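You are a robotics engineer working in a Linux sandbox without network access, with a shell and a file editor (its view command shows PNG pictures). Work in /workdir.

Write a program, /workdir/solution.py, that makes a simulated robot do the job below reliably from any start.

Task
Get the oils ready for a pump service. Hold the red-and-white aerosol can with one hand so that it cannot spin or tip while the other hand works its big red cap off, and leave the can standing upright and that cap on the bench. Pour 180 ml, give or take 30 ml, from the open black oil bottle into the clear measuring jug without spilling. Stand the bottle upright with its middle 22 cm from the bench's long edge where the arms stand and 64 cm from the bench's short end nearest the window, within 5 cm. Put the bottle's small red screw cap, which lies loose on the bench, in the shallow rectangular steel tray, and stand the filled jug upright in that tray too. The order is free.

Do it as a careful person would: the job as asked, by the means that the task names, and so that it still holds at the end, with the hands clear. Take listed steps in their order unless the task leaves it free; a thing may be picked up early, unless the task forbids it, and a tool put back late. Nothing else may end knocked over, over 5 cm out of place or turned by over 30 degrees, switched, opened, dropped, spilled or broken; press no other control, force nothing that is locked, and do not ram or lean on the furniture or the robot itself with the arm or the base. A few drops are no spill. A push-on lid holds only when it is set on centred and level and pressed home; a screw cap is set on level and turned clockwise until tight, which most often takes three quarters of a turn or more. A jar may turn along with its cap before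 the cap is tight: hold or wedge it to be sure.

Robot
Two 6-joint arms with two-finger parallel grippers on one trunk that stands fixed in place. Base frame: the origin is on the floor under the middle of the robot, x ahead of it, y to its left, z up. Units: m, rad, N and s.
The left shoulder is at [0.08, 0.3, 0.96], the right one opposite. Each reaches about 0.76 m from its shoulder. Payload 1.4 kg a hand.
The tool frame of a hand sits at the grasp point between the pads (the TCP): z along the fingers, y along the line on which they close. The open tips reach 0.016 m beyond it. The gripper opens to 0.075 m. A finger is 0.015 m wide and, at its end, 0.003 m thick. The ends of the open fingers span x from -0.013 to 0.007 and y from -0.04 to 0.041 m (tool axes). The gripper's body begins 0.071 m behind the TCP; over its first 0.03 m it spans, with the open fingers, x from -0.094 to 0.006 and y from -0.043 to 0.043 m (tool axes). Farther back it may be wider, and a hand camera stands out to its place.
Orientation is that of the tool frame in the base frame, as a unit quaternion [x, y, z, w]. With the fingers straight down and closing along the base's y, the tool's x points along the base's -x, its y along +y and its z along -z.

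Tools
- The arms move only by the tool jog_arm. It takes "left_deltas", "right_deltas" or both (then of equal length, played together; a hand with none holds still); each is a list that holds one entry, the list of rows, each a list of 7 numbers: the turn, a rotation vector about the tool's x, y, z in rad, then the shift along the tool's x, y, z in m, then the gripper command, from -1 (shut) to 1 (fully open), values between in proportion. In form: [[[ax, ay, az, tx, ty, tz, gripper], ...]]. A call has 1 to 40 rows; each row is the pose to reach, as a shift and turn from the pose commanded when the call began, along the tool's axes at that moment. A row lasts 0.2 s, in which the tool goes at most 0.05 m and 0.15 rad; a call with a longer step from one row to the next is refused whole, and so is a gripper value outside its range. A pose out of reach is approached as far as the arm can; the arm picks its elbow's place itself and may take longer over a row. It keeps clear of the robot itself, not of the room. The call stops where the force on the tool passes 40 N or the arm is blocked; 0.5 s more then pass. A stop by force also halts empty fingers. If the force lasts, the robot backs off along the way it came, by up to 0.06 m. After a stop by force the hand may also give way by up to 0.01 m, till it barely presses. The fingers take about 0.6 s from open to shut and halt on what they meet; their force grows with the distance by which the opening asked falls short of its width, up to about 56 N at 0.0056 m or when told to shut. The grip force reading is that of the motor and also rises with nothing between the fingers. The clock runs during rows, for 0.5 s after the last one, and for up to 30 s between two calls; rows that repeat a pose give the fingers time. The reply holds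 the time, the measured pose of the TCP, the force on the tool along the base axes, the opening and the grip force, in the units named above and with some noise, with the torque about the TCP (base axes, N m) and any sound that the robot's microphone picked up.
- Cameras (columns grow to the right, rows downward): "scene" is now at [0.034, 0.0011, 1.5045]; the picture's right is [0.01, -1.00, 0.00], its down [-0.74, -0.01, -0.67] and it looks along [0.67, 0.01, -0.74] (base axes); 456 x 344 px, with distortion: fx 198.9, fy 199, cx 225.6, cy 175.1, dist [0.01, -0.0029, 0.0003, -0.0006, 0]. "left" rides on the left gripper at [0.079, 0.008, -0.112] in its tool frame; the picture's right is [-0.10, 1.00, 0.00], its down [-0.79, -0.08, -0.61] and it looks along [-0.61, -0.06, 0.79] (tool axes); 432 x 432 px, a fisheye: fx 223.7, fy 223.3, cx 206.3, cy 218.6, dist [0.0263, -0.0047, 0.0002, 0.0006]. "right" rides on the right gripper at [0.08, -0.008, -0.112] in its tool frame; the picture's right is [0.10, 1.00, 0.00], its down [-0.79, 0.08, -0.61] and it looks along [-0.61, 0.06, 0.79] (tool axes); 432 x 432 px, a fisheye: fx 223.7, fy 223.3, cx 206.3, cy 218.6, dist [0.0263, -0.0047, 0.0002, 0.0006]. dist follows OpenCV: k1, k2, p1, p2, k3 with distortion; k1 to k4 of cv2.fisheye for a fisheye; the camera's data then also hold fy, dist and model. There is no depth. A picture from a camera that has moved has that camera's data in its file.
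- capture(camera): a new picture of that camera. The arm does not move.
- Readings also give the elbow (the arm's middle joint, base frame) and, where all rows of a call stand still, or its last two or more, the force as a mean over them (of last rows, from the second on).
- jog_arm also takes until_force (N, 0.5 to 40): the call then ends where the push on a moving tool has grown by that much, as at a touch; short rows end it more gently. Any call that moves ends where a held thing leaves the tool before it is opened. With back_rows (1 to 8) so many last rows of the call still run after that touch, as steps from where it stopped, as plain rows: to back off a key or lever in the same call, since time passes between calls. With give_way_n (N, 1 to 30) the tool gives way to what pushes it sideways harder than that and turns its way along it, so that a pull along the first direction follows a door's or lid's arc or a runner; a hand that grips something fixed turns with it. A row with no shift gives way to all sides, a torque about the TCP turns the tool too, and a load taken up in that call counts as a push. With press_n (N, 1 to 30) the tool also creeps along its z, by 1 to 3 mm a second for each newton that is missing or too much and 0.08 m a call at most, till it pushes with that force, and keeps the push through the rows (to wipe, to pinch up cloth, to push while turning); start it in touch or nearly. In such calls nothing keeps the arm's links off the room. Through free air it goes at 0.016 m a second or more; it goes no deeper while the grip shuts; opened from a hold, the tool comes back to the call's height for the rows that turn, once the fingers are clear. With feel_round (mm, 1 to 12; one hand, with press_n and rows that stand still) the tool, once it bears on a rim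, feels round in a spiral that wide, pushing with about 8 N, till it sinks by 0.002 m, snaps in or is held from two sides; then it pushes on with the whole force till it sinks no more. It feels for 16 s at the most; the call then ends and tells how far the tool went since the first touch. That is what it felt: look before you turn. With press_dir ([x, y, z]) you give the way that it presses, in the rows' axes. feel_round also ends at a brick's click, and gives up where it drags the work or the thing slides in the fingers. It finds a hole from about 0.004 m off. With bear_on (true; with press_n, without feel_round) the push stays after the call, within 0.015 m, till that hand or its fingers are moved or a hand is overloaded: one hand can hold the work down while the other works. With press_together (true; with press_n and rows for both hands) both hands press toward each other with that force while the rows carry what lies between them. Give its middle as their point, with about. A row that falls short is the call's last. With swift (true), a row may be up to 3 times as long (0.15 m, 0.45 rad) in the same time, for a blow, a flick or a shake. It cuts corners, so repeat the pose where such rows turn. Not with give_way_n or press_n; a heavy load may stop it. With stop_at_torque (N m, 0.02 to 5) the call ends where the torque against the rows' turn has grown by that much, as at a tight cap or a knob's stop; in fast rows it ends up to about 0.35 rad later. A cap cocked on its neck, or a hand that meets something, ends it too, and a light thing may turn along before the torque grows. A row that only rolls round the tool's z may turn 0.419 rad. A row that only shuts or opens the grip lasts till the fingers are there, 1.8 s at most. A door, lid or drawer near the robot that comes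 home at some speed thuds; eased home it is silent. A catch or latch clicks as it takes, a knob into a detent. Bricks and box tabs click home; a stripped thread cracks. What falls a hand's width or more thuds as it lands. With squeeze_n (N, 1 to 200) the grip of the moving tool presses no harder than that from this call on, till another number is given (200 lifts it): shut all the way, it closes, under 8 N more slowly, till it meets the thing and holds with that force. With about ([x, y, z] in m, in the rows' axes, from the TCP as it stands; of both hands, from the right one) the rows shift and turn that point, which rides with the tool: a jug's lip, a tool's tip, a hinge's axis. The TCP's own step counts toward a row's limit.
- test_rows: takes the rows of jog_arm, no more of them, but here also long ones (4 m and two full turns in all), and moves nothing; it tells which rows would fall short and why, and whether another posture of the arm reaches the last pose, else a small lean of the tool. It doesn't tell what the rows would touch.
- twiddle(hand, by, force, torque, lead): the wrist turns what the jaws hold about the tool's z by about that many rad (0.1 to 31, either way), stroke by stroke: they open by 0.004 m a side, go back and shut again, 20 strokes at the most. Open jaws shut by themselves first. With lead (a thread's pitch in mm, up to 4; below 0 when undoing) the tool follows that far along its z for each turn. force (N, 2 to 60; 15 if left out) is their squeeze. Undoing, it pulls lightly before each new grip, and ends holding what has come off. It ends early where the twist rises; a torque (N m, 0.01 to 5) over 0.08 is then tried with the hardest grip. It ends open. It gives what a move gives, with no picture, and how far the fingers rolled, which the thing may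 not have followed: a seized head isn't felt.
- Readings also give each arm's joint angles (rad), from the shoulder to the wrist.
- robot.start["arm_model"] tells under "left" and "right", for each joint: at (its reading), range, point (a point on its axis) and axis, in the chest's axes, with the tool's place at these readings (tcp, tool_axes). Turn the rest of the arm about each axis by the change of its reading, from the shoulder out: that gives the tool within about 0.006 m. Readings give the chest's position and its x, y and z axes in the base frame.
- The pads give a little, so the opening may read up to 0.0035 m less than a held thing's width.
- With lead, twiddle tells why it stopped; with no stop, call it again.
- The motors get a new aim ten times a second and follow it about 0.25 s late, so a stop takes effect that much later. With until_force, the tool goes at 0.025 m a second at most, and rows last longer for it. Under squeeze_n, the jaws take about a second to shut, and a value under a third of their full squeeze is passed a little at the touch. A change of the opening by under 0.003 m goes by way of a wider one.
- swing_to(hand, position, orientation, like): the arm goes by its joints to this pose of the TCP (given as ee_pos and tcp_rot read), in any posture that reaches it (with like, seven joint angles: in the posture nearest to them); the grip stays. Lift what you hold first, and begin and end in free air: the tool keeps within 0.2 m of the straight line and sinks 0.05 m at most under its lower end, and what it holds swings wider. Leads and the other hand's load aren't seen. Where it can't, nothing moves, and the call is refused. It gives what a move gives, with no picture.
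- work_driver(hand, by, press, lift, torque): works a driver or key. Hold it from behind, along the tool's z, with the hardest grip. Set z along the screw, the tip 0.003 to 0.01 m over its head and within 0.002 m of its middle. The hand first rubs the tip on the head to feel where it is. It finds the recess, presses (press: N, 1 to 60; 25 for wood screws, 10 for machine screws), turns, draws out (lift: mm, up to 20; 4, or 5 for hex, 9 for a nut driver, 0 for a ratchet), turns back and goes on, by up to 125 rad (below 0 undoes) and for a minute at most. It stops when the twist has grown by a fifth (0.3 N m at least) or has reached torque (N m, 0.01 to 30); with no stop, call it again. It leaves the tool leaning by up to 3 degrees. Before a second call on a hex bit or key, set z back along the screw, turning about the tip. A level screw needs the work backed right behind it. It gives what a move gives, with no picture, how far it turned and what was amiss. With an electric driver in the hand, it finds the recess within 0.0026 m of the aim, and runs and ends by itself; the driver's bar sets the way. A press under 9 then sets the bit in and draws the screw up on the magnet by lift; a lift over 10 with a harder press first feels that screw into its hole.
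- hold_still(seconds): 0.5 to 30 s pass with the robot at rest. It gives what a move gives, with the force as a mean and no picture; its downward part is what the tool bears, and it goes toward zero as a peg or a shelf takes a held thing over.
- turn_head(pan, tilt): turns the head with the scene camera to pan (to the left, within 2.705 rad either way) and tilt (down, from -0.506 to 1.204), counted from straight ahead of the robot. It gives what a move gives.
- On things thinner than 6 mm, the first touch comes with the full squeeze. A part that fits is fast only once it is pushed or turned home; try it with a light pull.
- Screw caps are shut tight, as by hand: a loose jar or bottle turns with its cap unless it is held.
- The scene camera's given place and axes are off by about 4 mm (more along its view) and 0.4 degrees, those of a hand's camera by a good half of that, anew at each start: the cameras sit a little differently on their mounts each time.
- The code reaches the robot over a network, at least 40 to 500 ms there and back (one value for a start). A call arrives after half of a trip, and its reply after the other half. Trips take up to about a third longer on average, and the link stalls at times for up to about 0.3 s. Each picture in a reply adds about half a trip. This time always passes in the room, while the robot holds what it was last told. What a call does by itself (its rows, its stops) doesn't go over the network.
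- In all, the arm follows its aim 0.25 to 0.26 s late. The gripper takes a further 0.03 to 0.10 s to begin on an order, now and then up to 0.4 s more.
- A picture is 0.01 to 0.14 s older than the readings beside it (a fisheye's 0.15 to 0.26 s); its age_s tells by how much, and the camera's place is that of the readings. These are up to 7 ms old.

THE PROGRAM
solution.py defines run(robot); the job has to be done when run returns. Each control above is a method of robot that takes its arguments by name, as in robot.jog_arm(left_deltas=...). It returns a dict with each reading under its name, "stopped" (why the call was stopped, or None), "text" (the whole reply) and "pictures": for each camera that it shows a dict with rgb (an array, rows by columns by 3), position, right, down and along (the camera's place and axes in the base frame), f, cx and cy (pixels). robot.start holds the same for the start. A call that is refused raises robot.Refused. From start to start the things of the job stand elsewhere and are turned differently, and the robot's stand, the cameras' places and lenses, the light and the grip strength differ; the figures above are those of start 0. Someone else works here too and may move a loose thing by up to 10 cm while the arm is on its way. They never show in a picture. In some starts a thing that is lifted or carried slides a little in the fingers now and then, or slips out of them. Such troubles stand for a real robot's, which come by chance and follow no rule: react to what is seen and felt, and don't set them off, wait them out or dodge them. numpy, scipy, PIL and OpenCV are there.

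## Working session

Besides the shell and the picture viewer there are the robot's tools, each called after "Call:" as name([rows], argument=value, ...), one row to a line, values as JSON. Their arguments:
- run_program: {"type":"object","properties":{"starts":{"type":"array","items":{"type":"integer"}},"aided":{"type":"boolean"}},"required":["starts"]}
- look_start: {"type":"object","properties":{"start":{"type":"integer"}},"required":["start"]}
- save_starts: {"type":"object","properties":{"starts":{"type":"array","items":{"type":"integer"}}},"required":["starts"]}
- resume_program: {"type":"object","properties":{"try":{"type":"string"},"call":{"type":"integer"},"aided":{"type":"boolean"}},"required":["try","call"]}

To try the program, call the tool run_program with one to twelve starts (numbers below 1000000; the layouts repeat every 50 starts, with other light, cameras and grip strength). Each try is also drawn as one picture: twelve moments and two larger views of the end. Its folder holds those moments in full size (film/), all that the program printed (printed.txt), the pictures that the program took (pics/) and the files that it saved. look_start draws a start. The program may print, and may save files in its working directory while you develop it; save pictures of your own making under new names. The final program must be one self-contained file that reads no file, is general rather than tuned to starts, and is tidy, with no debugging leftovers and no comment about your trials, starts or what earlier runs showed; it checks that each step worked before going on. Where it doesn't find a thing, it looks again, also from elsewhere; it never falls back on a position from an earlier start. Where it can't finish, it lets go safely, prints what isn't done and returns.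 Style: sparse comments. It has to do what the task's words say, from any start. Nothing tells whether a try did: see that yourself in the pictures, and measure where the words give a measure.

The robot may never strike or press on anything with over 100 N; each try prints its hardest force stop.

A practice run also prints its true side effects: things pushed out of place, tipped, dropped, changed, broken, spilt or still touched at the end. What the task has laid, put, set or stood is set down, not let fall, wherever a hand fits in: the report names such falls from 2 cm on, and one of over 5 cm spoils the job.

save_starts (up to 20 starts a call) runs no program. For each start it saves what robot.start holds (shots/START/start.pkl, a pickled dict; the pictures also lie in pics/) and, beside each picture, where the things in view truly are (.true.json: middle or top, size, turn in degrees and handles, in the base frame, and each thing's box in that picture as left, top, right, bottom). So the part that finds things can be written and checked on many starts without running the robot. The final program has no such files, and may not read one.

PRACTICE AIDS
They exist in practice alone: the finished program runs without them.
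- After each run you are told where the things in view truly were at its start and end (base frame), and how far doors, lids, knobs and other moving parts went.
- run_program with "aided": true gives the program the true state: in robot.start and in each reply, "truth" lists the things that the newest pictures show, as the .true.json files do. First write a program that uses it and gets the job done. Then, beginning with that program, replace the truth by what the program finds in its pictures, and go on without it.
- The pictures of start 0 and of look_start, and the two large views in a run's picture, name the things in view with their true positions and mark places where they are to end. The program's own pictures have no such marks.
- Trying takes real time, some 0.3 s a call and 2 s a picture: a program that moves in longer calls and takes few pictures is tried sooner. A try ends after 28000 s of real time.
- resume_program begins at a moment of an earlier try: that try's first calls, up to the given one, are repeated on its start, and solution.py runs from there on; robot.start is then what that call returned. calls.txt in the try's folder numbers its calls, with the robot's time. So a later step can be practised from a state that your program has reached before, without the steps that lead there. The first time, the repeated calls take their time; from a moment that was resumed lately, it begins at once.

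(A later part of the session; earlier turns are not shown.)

View /workdir/v/a.png

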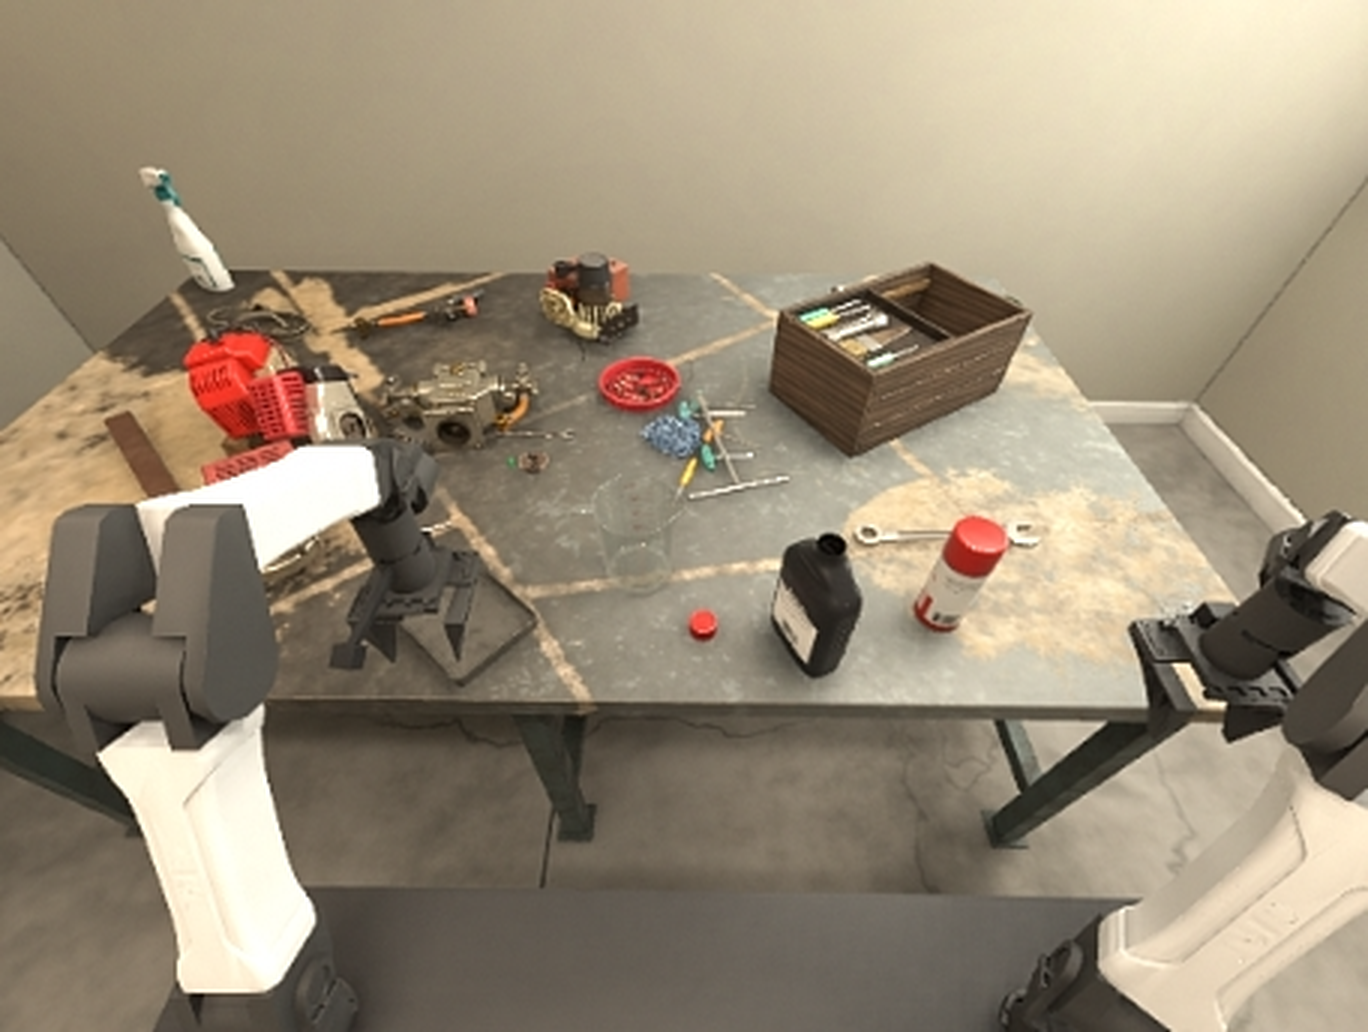

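View /workdir/v/b.png

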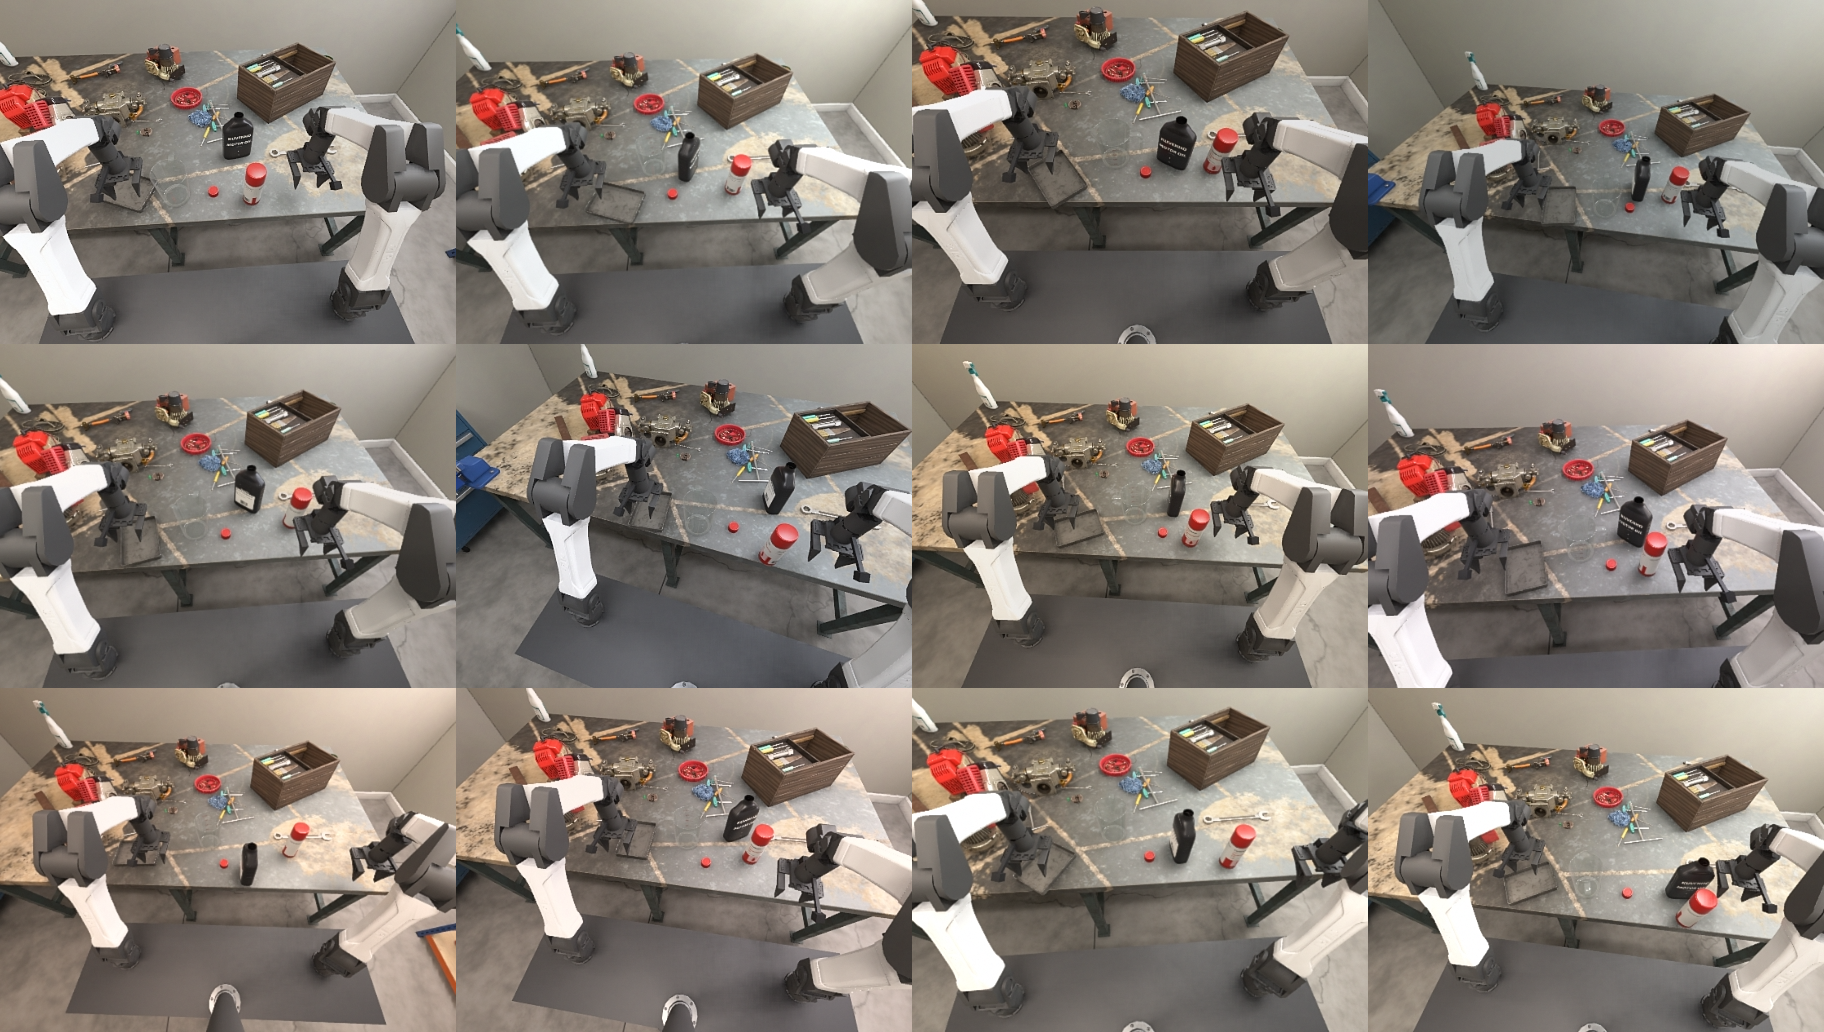

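```bash
cd /workdir; python3 -c "
from PIL import Image
W=Image.new('RGB',(648*3,648*2))
for i,(s,c) in enumerate([(0,'left'),(1,'left'),(1,'right'),(14,'right'),(18,'right'),(21,'right')]):
    m=Image.open(f'shots/{s}/pics/000_{c}.png').rotate(180).resize((648,648),Image.LANCZOS)
    W.paste(m,(648*(i%3),648*(i//3)))
W.save('v/a.png')
"; cat shots/1/pics/000_left.true.json
```

```text
{"time_s": 0.0, "things": [{"name": "penetrating oil can", "centre": [0.42, -0.121, 0.861], "size": [0.066, 0.066, 0.162], "yaw": 93.0, "tilt": 0, "foot_top_z": [0.78, 0.941], "box": [-54, 172, -11, 250]}, {"name": "motor oil bottle", "centre": [0.639, -0.086, 0.891], "size": [0.117, 0.058, 0.223], "yaw": -80.0, "tilt": 0, "foot_top_z": [0.78, 1.003], "box": [-42, 257, 82, 403]}, {"name": "measuring jug", "centre": [0.465, 0.159, 0.852], "size": [0.173, 0.12, 0.145], "yaw": 0.0, "tilt": 0, "foot_top_z": [0.78, 0.925], "handles": [[0.545, 0.159, 0.86]], "box": [-17, 160, 145, 344]}, {"name": "front strip of the bench", "top": [0.465, -0.04, 0.78], "size": [1.0, 0.22], "yaw": -90.0}, {"name": "lid", "centre": [0.45, 0.02, 0.791], "size": [0.04, 0.04, 0.022], "yaw": -90.0, "tilt": 0, "foot_top_z": [0.78, 0.802], "box": [10, 192, 37, 222]}, {"name": "steel parts tray", "centre": [0.479, 0.344, 0.791], "size": [0.19, 0.136, 0.022], "yaw": 69.0, "tilt": 0, "foot_top_z": [0.78, 0.802], "box": [161, 142, 343, 279]}, {"name": "steel parts tray", "top": [0.479, 0.344, 0.782], "size": [0.178, 0.124], "yaw": 69.0}, {"name": "lid", "centre": [0.42, -0.121, 0.933], "size": [0.066, 0.066, 0.046], "yaw": 93.0, "tilt": 0, "foot_top_z": [0.91, 0.956]}, {"name": "24 mm spanner", "centre": [0.63, -0.372, 0.787], "size": [0.294, 0.055, 0.014], "yaw": -88.0, "tilt": 0, "foot_top_z": [0.78, 0.794], "box": [-51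, 253, 0, 279]}, {"name": "short T-spanner", "centre": [0.694, 0.51, 0.786], "size": [0.153, 0.124, 0.017], "yaw": 18.0, "tilt": 2, "foot_top_z": [0.775, 0.797]}, {"name": "loose clutch", "centre": [0.796, 0.321, 0.785], "size": [0.051, 0.048, 0.011], "yaw": -90.0, "tilt": 0, "foot_top_z": [0.78, 0.791]}, {"name": "clutch rotor", "centre": [0.575, 0.675, 0.84], "moves": "turns", "axis": [0.0, 0.0, -1.0], "pivot": [0.575, 0.675, 0.79], "now": -0.0, "shut_open": [0.0, 360.0], "box": [432, 300, 457, 326]}, {"name": "stripped engine", "centre": [0.601, 0.697, 0.844], "size": [0.214, 0.219, 0.128], "yaw": -90.0, "tilt": 0, "foot_top_z": [0.78, 0.908], "box": [364, 235, 467, 364]}]}
```

View /workdir/v/a.png

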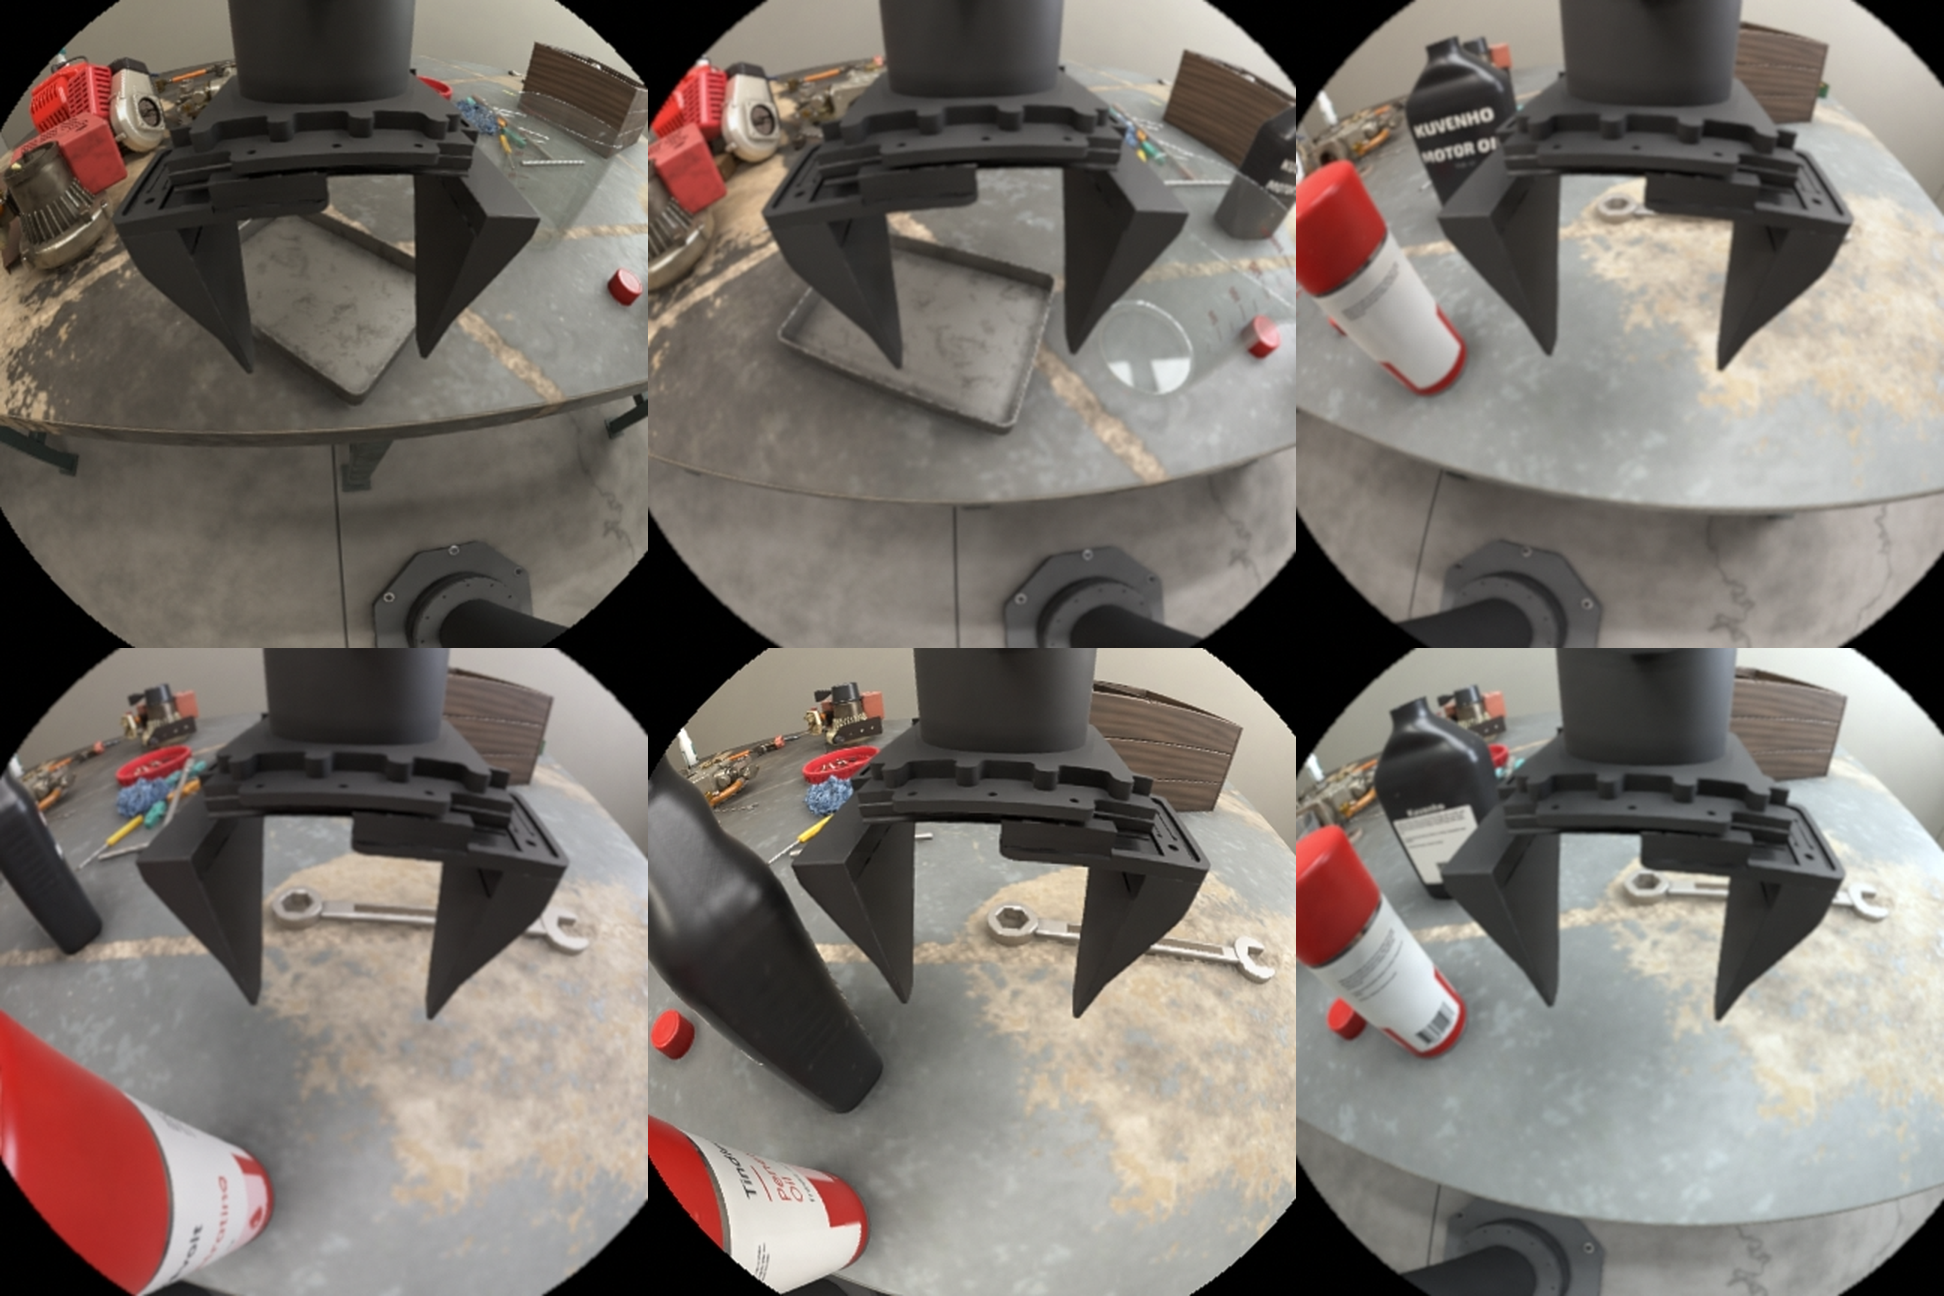

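Call:
look_start(start=31)

```text
clock: 0.0
left_ee_pos: [0.3979, 0.2996, 0.886]
left_tcp_rot: [0.005, 1.0, 0.002, 0.003]
left_force: [-0.7, 0.0, -0.3]
left_wrist_torque: [0.01, 0.01, -0.01]
left_grip_width: 0.0749
left_grasp_force: 0.2
left_joint angles: [0.003, 0.464, 0.0, 1.625, 1.047, 1.574, -0.005]
left_elbow: [0.1975, 0.2994, 1.1959]
right_ee_pos: [0.3065, -0.3002, 0.8846]
right_tcp_rot: [0.0, 1.0, 0.003, 0.003]
right_force: [-0.3, 0.7, 0.5]
right_wrist_torque: [0.01, -0.01, 0.02]
right_grip_width: 0.0749
right_grasp_force: 0.0
right_joint angles: [-0.005, 0.138, 0.0, 2.065, 0.934, 1.564, -0.003]
right_elbow: [0.1158, -0.2995, 1.2219]
chest position: [-0.0, -0.0002, 0.9601]
chest axes: [[1.0, 0.0, 0.0], [0.0, 1.0, 0.0], [0.0, 0.0, 1.0]]
head pan, tilt: [0.054, 1.035]
pictures: runs/003_start31/pics/000_scene.png, runs/003_start31/pics/000_right.png, runs/003_start31/pics/000_left.png
```

```bash
cd /workdir; cat > dev/geo.py <<'E'
import numpy as np, cv2
from scipy.spatial.transform import Rotation as Rot

def unit(v):
    v = np.asarray(v, float)
    return v / np.linalg.norm(v)

def rot(v):
    return Rot.from_rotvec(v).as_matrix()

def rotvec(R):
    return Rot.from_matrix(R).as_rotvec()

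class View:
    def __init__(s, pic):
        s.rgb = pic.get('rgb')
        s.p = np.array(pic['position'], float)
        u, _, vt = np.linalg.svd(np.array([pic['right'], pic['down'], pic['along']], float).T)
        s.R = u @ vt
        s.f = np.array([pic['f'], pic.get('fy', pic['f'])])
        s.c = np.array([pic['cx'], pic['cy']])
        s.k = np.array(pic['dist'], float)
        s.fish = pic['model'] == 'fisheye'
    def project(s, P, p=None, R=None):
        X = (np.asarray(P, float) - (s.p if p is None else p)) @ (s.R if R is None else R)
        k = s.k
        if s.fish:
            r = np.hypot(X[..., 0], X[..., 1]) + 1e-12
            t = np.arctan2(r, X[..., 2]); t2 = t * t
            d = t * (1 + t2 * (k[0] + t2 * (k[1] + t2 * (k[2] + t2 * k[3]))))
            return X[..., :2] * (d / r)[..., None] * s.f + s.c
        z = np.maximum(X[..., 2], 1e-3)
        x, y = X[..., 0] / z, X[..., 1] / z
        r2 = np.minimum(x * x + y * y, 4)
        g = 1 + r2 * (k[0] + r2 * (k[1] + r2 * k[4]))
        return np.stack([x * g + 2 * k[2] * x * y + k[3] * (r2 + 2 * x * x), y * g + k[2] * (r2 + 2 * y * y) + 2 * k[3] * x * y], -1) * s.f + s.c
    def rays(s, uv):
        m = (np.asarray(uv, float) - s.c) / s.f
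        k = s.k
        if s.fish:
            d = np.hypot(m[..., 0], m[..., 1]) + 1e-12
            t = d.copy()
            for _ in range(5):
                t2 = t * t
                t = d / (1 + t2 * (k[0] + t2 * (k[1] + t2 * (k[2] + t2 * k[3]))))
            X = np.concatenate([m * (np.sin(t) / d)[..., None], np.cos(t)[..., None]], -1)
        else:
            x, y = m[..., 0], m[..., 1]
            for _ in range(5):
                r2 = x * x + y * y
                g = 1 + r2 * (k[0] + r2 * (k[1] + r2 * k[4]))
                x, y = (m[..., 0] - 2 * k[2] * x * y - k[3] * (r2 + 2 * x * x)) / g, (m[..., 1] - k[2] * (r2 + 2 * y * y) - 2 * k[3] * x * y) / g
            X = np.stack([x, y, np.ones_like(x)], -1)
            X /= np.linalg.norm(X, axis=-1, keepdims=True)
        return X @ s.R.T
    def on_plane(s, uv, z):
        d = s.rays(uv)
        return s.p + d * ((z - s.p[2]) / d[..., 2])[..., None]
E
cat > dev/t1.py <<'E'
import sys; sys.path.insert(0,'dev')
from geo import *
import pickle,json
from scipy.optimize import least_squares
def corners(t):
    c=np.array(t['centre']);s=np.array(t['size'])/2
    R=rot([0,0,np.radians(t['yaw'])])
    return c+np.array([[a,b,d] for a in(-1,1) for b in(-1,1) for d in (-1,1)])*s@R.T
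for s in range(14):
    st=pickle.load(open(f'shots/{s}/start.pkl','rb'))
    for cam in ('scene','left','right'):
        v=View(st['pictures'][cam]); T=[t for t in json.load(open(f'shots/{s}/pics/000_{cam}.true.json'))['things'] if 'box' in t and 'size' in t and 'centre' in t]
        def res(x):
            o=[]
            for t in T:
                uv=v.project(corners(t),v.p+x[:3],rot(x[3:])@v.R)
                o+=list(np.r_[uv.min(0),uv.max(0)]-t['box'])
            return np.array(o)
        r=least_squares(res,np.zeros(6),loss='soft_l1')
        print(s,cam,len(T),'rms0 %.1f rms %.1f'%(np.sqrt((res(np.zeros(6))**2).mean()),np.sqrt((r.fun**2).mean())),np.round(r.x[:3]*1000,1),np.round(np.degrees(r.x[3:]),1))
E
python3 dev/t1.py
```

```text
0 scene 8 rms0 7.7 rms 5.8 [ 60.  -42.3  99.4] [2.2 6.6 1.7]
0 left 6 rms0 17.9 rms 14.6 [ 2.7 51.  47.6] [-1.6  6.7  0.2]
0 right 8 rms0 22.3 rms 21.2 [-53.9 -41.5  -6.2] [-0.2 -5.5 -1.9]
1 scene 10 rms0 11.0 rms 9.9 [23.2 -3.9 47.4] [0.5 2.8 0.1]
1 left 7 rms0 19.9 rms 12.9 [ 7.  -7.3 42. ] [-1.5  8.8  6.1]
1 right 9 rms0 17.0 rms 13.7 [  4.  -18.9  15.5] [1.6 3.3 2. ]
2 scene 10 rms0 10.3 rms 8.7 [-6.1 44.7 68.7] [-2.5  1.7 -1.1]
2 left 8 rms0 19.8 rms 19.0 [-13.1   1.4 -16.1] [ 0.2 -4.8  0.9]
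2 right 10 rms0 24.9 rms 23.1 [-16.3  -2.9   8.6] [-1.4 -1.5  0.1]
3 scene 9 rms0 14.0 rms 11.3 [17.1  6.9 80.1] [-0.2  3.6 -1.1]
3 left 6 rms0 16.9 rms 12.1 [-66.9  12.2 -46.6] [ -1.9 -14.7   0.3]
3 right 8 rms0 17.6 rms 16.4 [-19.7 -11.6  10.3] [-1.6 -0.7 -2.3]
4 scene 9 rms0 6.9 rms 5.3 [-17.8 -34.2  87. ] [1.6 3.1 1.9]
4 left 8 rms0 13.3 rms 10.3 [-20.1   4.1  -2.5] [-3.9 -1.2  0.2]
4 right 9 rms0 27.3 rms 27.3 [-14.7  -7.   -0.8] [-0.5 -1.5 -1.9]
5 scene 9 rms0 14.4 rms 12.3 [16.8 21.6 65.5] [-0.5  3.1 -0.9]
5 left 7 rms0 16.4 rms 15.1 [-24.1   0.1   6.5] [ 2.1 -0.6  1. ]
5 right 8 rms0 16.3 rms 12.2 [-20.1  -6.4  17.4] [ 1.3 -1.1 -0.4]
6 scene 8 rms0 7.4 rms 6.2 [  1.7 -38.5  42.9] [2.6 1.9 2. ]
6 left 7 rms0 18.3 rms 16.9 [-15.8 -10.2   4.3] [ 1.4 -1.2  4.1]
6 right 8 rms0 19.3 rms 14.6 [ -8.9 -20.7   9.2] [ 2.7 -0.5  3. ]
7 scene 10 rms0 9.3 rms 7.7 [  8.3 -32.7  59.1] [1.6 3.2 1.3]
7 left 8 rms0 19.2 rms 17.1 [-20.4  -2.3  -1.8] [-2.   0.1  4.2]
7 right 9 rms0 21.7 rms 19.6 [-13.5 -19.9  -0.2] [ 1.9 -2.6  0.7]
8 scene 10 rms0 13.0 rms 10.4 [-11.8  27.   73.5] [-1.7  2.1 -0.5]
8 left 7 rms0 24.7 rms 19.1 [-51.   -3.8 -33.7] [ -2.4 -10.2   6.3]
8 right 10 rms0 21.1 rms 20.3 [  2.  -12.7   4. ] [-1.5  2.8  1.3]
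9 scene 10 rms0 7.9 rms 7.2 [ 18.9 -17.6  33.4] [0.5 2.3 0.9]
9 left 8 rms0 23.9 rms 23.6 [-6.4  6.1 -2.5] [-0.3 -0.8  0.1]
9 right 6 rms0 16.8 rms 15.5 [ 1.3  0.6 36.8] [-0.4  5.2 -2.6]
10 scene 9 rms0 11.8 rms 9.8 [18.2 33.  85.8] [-1.1  4.  -1.9]
10 left 8 rms0 14.7 rms 13.1 [-3.6  6.3  1.5] [-2.6  0.7 -1.4]
10 right 10 rms0 30.6 rms 22.4 [-48.7  12.7   1.2] [ 0.4 -5.5 -7.2]
11 scene 9 rms0 11.1 rms 8.3 [-22.5 -56.6  48.1] [3.2 0.3 2. ]
11 left 7 rms0 21.1 rms 13.9 [-6.4  5.3 11.4] [ 0.1  1.7 -4. ]
11 right 7 rms0 13.8 rms 12.3 [-0.3  5.7  3.1] [ 0.4  0.4 -3.2]
12 scene 9 rms0 12.2 rms 10.6 [ 18.  -28.8  43.7] [1.5 2.4 0.5]
12 left 8 rms0 23.3 rms 20.8 [-26.9   8.2 -15.7] [-2.4 -5.3 -0.7]
12 right 6 rms0 36.1 rms 31.2 [ 6.3 -5.2 39.7] [ 2.6  4.5 -2.8]
13 scene 9 rms0 8.7 rms 7.4 [-17.6  58.7  34.6] [-3.2  0.1 -1.8]
13 left 8 rms0 25.8 rms 24.1 [ 0.2 20.1  6.6] [-1.  -0.6 -0.9]
13 right 7 rms0 33.2 rms 29.9 [-58.8   9.6 -26.9] [-1.8 -4.5 -2.6]
```

```bash
cd /workdir; cat > dev/t2.py <<'E'
import sys; sys.path.insert(0,'dev')
from geo import *
import pickle,json
def ortho(v,z=0.78,res=0.002,x0=0.25,x1=1.0,y0=-0.9,y1=0.7):
    X,Y=np.meshgrid(np.arange(x1,x0,-res),np.arange(y1,y0,-res),indexing='ij')
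    uv=v.project(np.stack([X,Y,np.full_like(X,z)],-1)).astype('f4')
    return cv2.remap(v.rgb,uv[...,0],uv[...,1],cv2.INTER_CUBIC)
rows=[]
for s in (1,14):
    st=pickle.load(open(f'shots/{s}/start.pkl','rb'))
    rows.append(np.vstack([ortho(View(st['pictures'][c])) for c in ('scene','left','right')]))
cv2.imwrite('v/a.png',np.hstack(rows)[...,::-1])
E
python3 dev/t2.py
```

```text
(no output)
```

View /workdir/v/a.png

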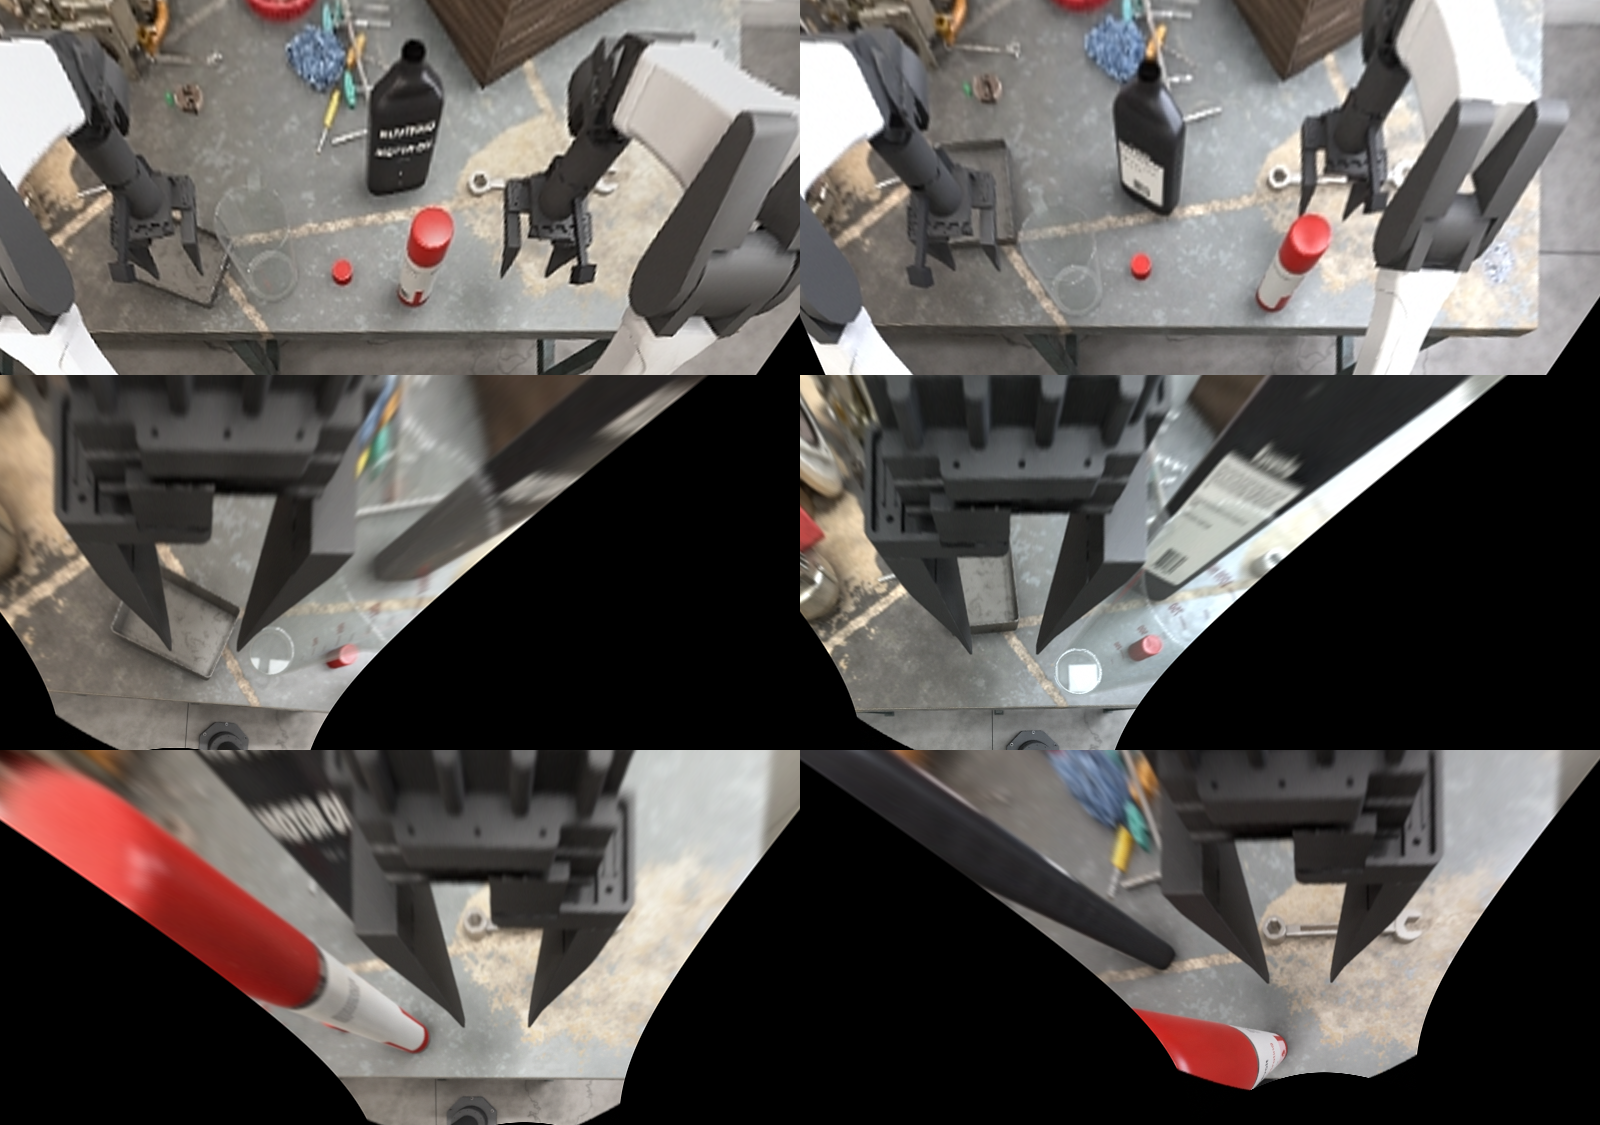

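```bash
cd /workdir; cat > dev/kin.py <<'E'
UP = np.array([0., 0., 1.])
L_UPPER, L_FORE, KINK, L_WRIST = 0.264, 0.2522, 0.240, 0.0736
TCP_FROM_WRIST = np.array([0.044, 0., 0.167])
LOW = np.array([-2.58, -1.53, 0.245, -1.535, -1.535, -2.059])
HIGH = np.array([2.58, 2.05, 3.05, 1.535, 1.535, 2.059])

def Rz(a): return rot([0, 0, a])
def Ry(a): return rot([0, a, 0])
def Rx(a): return rot([a, 0, 0])

def tool_R(azimuth, dip, roll=0.):
    return Rz(azimuth) @ Ry(np.pi / 2 + dip) @ Rz(roll)

def base_of(side):
    return np.array([0.06, 0.3 if side == 'left' else -0.3, 0.96])

def chain(side, q):
    A = Rz(q[0])
    S = base_of(side) + A @ [0.02, 0, 0]
    E = S + A @ Ry(q[1]) @ [0, 0, L_UPPER]
    P = E + A @ Ry(q[1] + q[2] - KINK) @ [0, 0, L_FORE]
    B = A @ Ry(q[1] + q[2] + q[3])
    W = P + B @ [0, 0, L_WRIST]
    C = B @ Rx(q[4])
    R = C @ Rz(q[5])
    axes = np.array([UP, A[:, 1], A[:, 1], A[:, 1], B[:, 0], R[:, 2]])
    return np.array([base_of(side), S, E, P, W, W]), axes, W + R @ TCP_FROM_WRIST, R

def fk(side, q):
    return chain(side, q)[2:]

def ik(side, p, R):
    W = p - R @ TCP_FROM_WRIST - base_of(side)
    a = np.arctan2(W[1], W[0])
    M = Rz(-a) @ R
    yaw = -np.arcsin(np.clip(M[1, 2], -1, 1))
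    t = np.arctan2(M[0, 2], M[2, 2])
    if t < -1.2: t += 2 * np.pi
    N = (Ry(t) @ Rx(yaw)).T @ M
    roll = np.arctan2(N[1, 0], N[0, 0])
    r, h = np.hypot(W[0], W[1]) - 0.02 - L_WRIST * np.sin(t), W[2] - L_WRIST * np.cos(t)
    d = np.hypot(r, h)
    c = (d * d - L_UPPER ** 2 - L_FORE ** 2) / (2 * L_UPPER * L_FORE)
    if abs(c) > 1: return None
    e = np.arccos(c)
    s = np.arctan2(r, h) - np.arctan2(L_FORE * np.sin(e), L_UPPER + L_FORE * c)
    return np.array([a, s, e + KINK, t - s - e - KINK, yaw, roll])

def joints(side, raw):
    m = -1 if side == 'left' else 1
    return np.array([m * raw[0], raw[1], raw[3], raw[4], m * (raw[5] - np.pi / 2), m * raw[6]])
E
cat > dev/t3.py <<'E'
exec(open('dev/geo.py').read()); exec(open('dev/kin.py').read())
import pickle
for s in range(0,40,3):
    st=pickle.load(open(f'shots/{s}/start.pkl','rb'))
    for side in('left','right'):
        q=joints(side,st['arm_model'][side]['at']); p,R=fk(side,q)
        R0=Rot.from_quat(st[side+'_tcp_rot']).as_matrix(); p0=np.array(st[side+'_ee_pos'])
        print(s,side,np.round((p-p0)*1000,1),np.round(np.degrees(rotvec(R@R0.T)),2),np.round(ik(side,p0,R0)-q,3), np.round(joints(side,st[side+'_joint angles'])-q,4))
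E
python3 dev/t3.py
```

```text
0 left [ 0.1  0.  -0.3] [0.11 0.02 0.03] [ 0.001 -0.001  0.     0.     0.002  0.001] [ 0.0001 -0.0011 -0.0002 -0.0006  0.0007  0.0006]
0 right [-0.  -0.1 -0.4] [ 0.   -0.01 -0.02] [ 0.    -0.    -0.001  0.002  0.    -0.   ] [ 0.001  -0.0001 -0.0005 -0.0006 -0.0004  0.0007]
3 left [-0.1 -0.  -0.6] [-0.08  0.05  0.08] [-0.001 -0.001 -0.001  0.001 -0.001  0.001] [-0.0002  0.0001  0.0001 -0.0006 -0.0006  0.0003]
3 right [-0.2 -0.  -0.4] [0.09 0.05 0.02] [ 0.001 -0.001 -0.001  0.001  0.002  0.001] [ 0.0008  0.0011 -0.0003 -0.0001  0.0008  0.0012]
6 left [-0.1 -0.2 -0.4] [-0.03 -0.01  0.02] [ 0.     0.    -0.002  0.002 -0.     0.001] [-0.001   0.001   0.0003  0.0003  0.0003 -0.0006]
6 right [ 0.2 -0.  -0.3] [ 0.01 -0.06  0.03] [ 0.    -0.    -0.001  0.002  0.     0.001] [ 0.0014  0.0008  0.     -0.0003 -0.0006 -0.0001]
9 left [-0.1 -0.1 -0.1] [ 0.04  0.05 -0.05] [ 0.001 -0.001  0.001 -0.001  0.001 -0.   ] [ 0.001  -0.0008 -0.0003  0.0007 -0.0004  0.0001]
9 right [-0.1  0.3 -0.5] [-0.03 -0.01  0.  ] [-0.001  0.001 -0.003  0.003 -0.    -0.001] [-0.0012  0.0006 -0.0002 -0.0013 -0.0008  0.0009]
12 left [-0.1 -0.1 -0.5] [0.06 0.03 0.01] [ 0.001 -0.001 -0.001  0.001  0.001  0.001] [ 0.0014  0.0007  0.0002  0.001  -0.0002 -0.0004]
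12 right [-0.1 -0.  -0.3] [0.02 0.1  0.  ] [ 0.    -0.002  0.001 -0.001 -0.     0.   ] [-0.0002 -0.     -0.     -0.0003 -0.0002 -0.0001]
15 left [-0.1 -0.  -0.2] [ 0.01  0.   -0.04] [ 0.     0.    -0.001  0.001  0.    -0.001] [-0.0004 -0.0004 -0.0002  0.0009 -0.0001 -0.0012]
15 right [ 0.1  0.  -0.3] [ 0.04  0.01 -0.06] [ 0.    -0.001 -0.     0.001  0.001 -0.001] [-0.0001 -0.0004 -0.0004 -0.0001 -0.0002 -0.0001]
18 left [-0.1 -0.2 -0.5] [0.   0.08 0.07] [ 0.    -0.001 -0.     0.     0.     0.001] [ 0.0003 -0.0005 -0.0003 -0.0001 -0.0011  0.0005]
18 right [ 0.1 -0.1 -0.2] [-0.07 -0.02  0.02] [-0.    -0.    -0.     0.001 -0.001  0.   ] [ 0.0001 -0.0008  0.0003  0.0003  0.0001  0.0006]
21 left [-0.1 -0.1 -0.4] [ 0.05  0.05 -0.  ] [ 0.001 -0.001 -0.001  0.001  0.001  0.001] [ 0.0001 -0.001  -0.0008 -0.0008 -0.0003  0.0001]
21 right [-0.1 -0.  -0.6] [-0.09 -0.07 -0.04] [-0.001  0.001 -0.003  0.004 -0.002 -0.001] [-0.0005 -0.0002 -0.     -0.0001 -0.0004  0.0009]
24 left [-0.2  0.3 -0.4] [0.07 0.07 0.08] [-0.    -0.001 -0.     0.     0.001  0.001] [ 0.0005 -0.001  -0.0004  0.0006 -0.0001 -0.0001]
24 right [ 0.2  0.1 -0.5] [0.01 0.04 0.06] [-0.001 -0.001  0.     0.001 -0.     0.   ] [-0.0006  0.0001  0.0001  0.0003  0.0008  0.0004]
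27 left [-0.2 -0.  -0.3] [ 0.06 -0.   -0.04] [ 0.001  0.    -0.002  0.001  0.001 -0.   ] [ 0.      0.0001  0.001  -0.0008 -0.0002 -0.0006]
27 right [-0.2  0.1 -0.2] [ 0.04  0.01 -0.08] [ 0.     0.    -0.001  0.001  0.001 -0.001] [-0.0003 -0.0004  0.0005  0.0002 -0.      0.0003]
30 left [-0.1 -0.1 -0.4] [ 0.09 -0.   -0.01] [ 0.001 -0.    -0.001  0.002  0.002  0.001] [-0.0004 -0.001  -0.0007 -0.0009  0.0004 -0.0007]
30 right [ 0.1 -0.1 -0.4] [0.05 0.   0.05] [ 0.    -0.001 -0.001  0.001  0.001  0.001] [ 0.0001 -0.0007  0.0002 -0.0001  0.0001  0.001 ]
33 left [-0.  -0.1 -0.4] [0.11 0.03 0.03] [ 0.001 -0.001 -0.001  0.001  0.002  0.002] [ 0.0005  0.0009  0.0001 -0.0011  0.0007 -0.001 ]
33 right [-0.1  0.2 -0.3] [ 0.1  -0.04  0.01] [ 0.     0.001 -0.002  0.002  0.002  0.001] [-0.0014  0.0004 -0.0011 -0.0002  0.001   0.0008]
36 left [-0.   0.1 -0.3] [ 0.1  -0.07 -0.04] [ 0.001  0.001 -0.002  0.003  0.002 -0.   ] [ 0.0004  0.0005 -0.0001  0.0001  0.0005 -0.0004]
36 right [ 0.   0.1 -0.4] [-0.09 -0.03 -0.05] [-0.001 -0.    -0.001  0.002 -0.002 -0.002] [ 0.0005 -0.0004  0.0003 -0.     -0.0003  0.0007]
39 left [-0.  -0.2 -0.3] [ 0.1  -0.03 -0.  ] [ 0.001  0.    -0.002  0.002  0.002  0.001] [ 0.0012 -0.0007 -0.0009 -0.0004  0.0005 -0.0008]
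39 right [-0.2 -0.  -0.3] [-0.08  0.03 -0.06] [-0.    -0.    -0.001  0.001 -0.001 -0.001] [-0.0007  0.0003 -0.0002  0.0007 -0.0002  0.0012]
```

```bash
cd /workdir; cat > dev/xlib.py <<'E'
import pickle
class X:
    def __init__(s, robot):
        s.r = robot; s.last = robot.start; s.log = []; s.cmd = {}; s.grip = {}
        for side in ('left', 'right'):
            s.cmd[side] = s.pose(side); s.grip[side] = 1.0 if s.last[side + '_grip_width'] > 0.073 else -1.0
        s.keep('start', robot.start)
    def keep(s, tag, rep):
        d = dict(rep); d['tag'] = tag; d['cmd'] = dict(s.cmd); s.log.append(d)
        if 'left_ee_pos' in rep: s.last = rep
        return rep
    def save(s): pickle.dump(s.log, open('log.pkl', 'wb'))
    def pose(s, side): return np.array(s.last[side + '_ee_pos']), Rot.from_quat(s.last[side + '_tcp_rot']).as_matrix()
    def q(s, side): return joints(side, s.last[side + '_joint angles'])
    def play(s, paths, tag='', **kw):
        n = max(len(v) for v in paths.values())
        for i in range(0, n, 40):
            args = {}; end = {}
            for side, path in paths.items():
                path = (path + [path[-1]] * (n - len(path)))[i:i + 40]
                p0, R0 = s.cmd[side]
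                args[side + '_deltas'] = [[[*map(float, rotvec(R0.T @ R)), *map(float, R0.T @ (p - p0)), float(s.grip[side])] for p, R in path]]
                end[side] = path[-1]
            rep = s.r.jog_arm(**args, **kw)
            s.cmd.update(end); s.keep(tag, rep)
            for side in paths:
                p, R = s.pose(side)
                print(tag, side, 't', rep['clock'], 'p', p, 'err', np.round((p - s.cmd[side][0]) * 1000, 1), np.round(np.degrees(rotvec(R @ s.cmd[side][1].T)), 1), 'F', rep[side + '_force'], 'T', rep[side + '_wrist_torque'], 'w', rep[side + '_grip_width'], rep[side + '_grasp_force'], rep['stopped'], list(rep['pictures']))
            if rep['stopped']:
                print(rep['text'])
                for side in paths: s.cmd[side] = s.pose(side)
                break
        return rep
    def line(s, side, p, R, step=0.03, turn=0.1):
        p0, R0 = s.cmd[side]; w = rotvec(R @ R0.T)
        n = int(max(np.linalg.norm(p - p0) / step, np.linalg.norm(w) / turn)) + 1
        return [(p0 + (p - p0) * t, rot(w * t) @ R0) for t in np.arange(1, n + 1) / n]
    def jline(s, side, *qs):
        q0 = ik(side, *s.cmd[side]); out = []
        for q in qs:
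            q = np.array(q, float)
            n = int(np.abs(q - q0).sum() / 0.09) + 1
            out += [fk(side, q0 + (q - q0) * t) for t in np.arange(1, n + 1) / n]; q0 = q
        return out
    def go(s, side, p, R, tag='', step=0.03, turn=0.1, **kw):
        q = ik(side, np.array(p), R)
        if q is None or (q < LOW).any() or (q > HIGH).any(): print('UNREACHABLE', tag, q); return None
        return s.play({side: s.line(side, np.array(p), R, step, turn)}, tag, **kw)
    def jgo(s, side, p, R, tag='', **kw):
        q = ik(side, np.array(p), R)
        if q is None or (q < LOW).any() or (q > HIGH).any(): print('UNREACHABLE', tag, q); return None
        return s.play({side: s.jline(side, q)}, tag, **kw)
    def hand(s, side, g, tag='grip', n=5, **kw):
        s.grip[side] = g
        return s.play({side: [s.cmd[side]] * n}, tag, **kw)
    def cap(s, cam, tag=''): return s.keep(tag, s.r.capture(camera=cam))
    def head(s, pan, tilt): return s.keep('head', s.r.turn_head(pan=pan, tilt=tilt))
    def park(s):
        P = {}
        for side, m in (('left', 1), ('right', -1)):
            q = s.q(side); a = q.copy(); a[1] -= 0.75
            P[side] = s.jline(side, a, [m * 1.1, -0.3, 1.7, 0.9, 0, 0])
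        s.play(P, 'park')
def thing(rep, name, k=0):
    return [t for t in rep['truth'] if t['name'] == name and 'centre' in t][k]
E
cat > dev/mk.sh <<'E'
#!/bin/bash
cd /workdir; cat dev/geo.py dev/kin.py dev/xlib.py $1 > solution.py
E
chmod +x dev/mk.sh
cat > dev/e1.py <<'E'
def run(robot):
    x = X(robot)
    print(type(robot.start['truth']), str(robot.start['truth'])[:600])
    x.park()
    for pan, tilt in ((0, 0.95), (0.3, 0.95), (-0.5, 0.95)):
        r = x.head(pan, tilt); print(r['text'], list(r['pictures']))
    x.head(0, 0.95)
    r = x.cap('scene'); print(r['text'], r.keys())
    for side, m in (('left', 1), ('right', -1)):
        for p, az, dip, roll in (((0.42, 0.25, 1.05), -0.2, 1.0, 0), ((0.5, 0.15, 1.08), -0.4, 0.6, 0), ((0.6, 0.2, 1.08), -0.2, 0.3, 0), ((0.5, 0.3, 1.08), -0.9, 0.5, 0), ((0.5, 0.3, 1.08), 0.6, 0.5, 0), ((0.5, 0.2, 1.08), -0.2, 0.5, 1.0), ((0.5, 0.2, 1.08), -0.2, 0.5, -1.0), ((0.42, 0.25, 1.05), -0.2, 1.0, 0)):
            x.jgo(side, (p[0], m * p[1], p[2]), tool_R(m * az, dip, m * roll), 'look')
        x.play({side: x.jline(side, [m * 1.1, -0.3, 1.7, 0.9, 0, 0])}, 'park')
    x.save()
E
dev/mk.sh dev/e1.py
```

```text
(no output)
```

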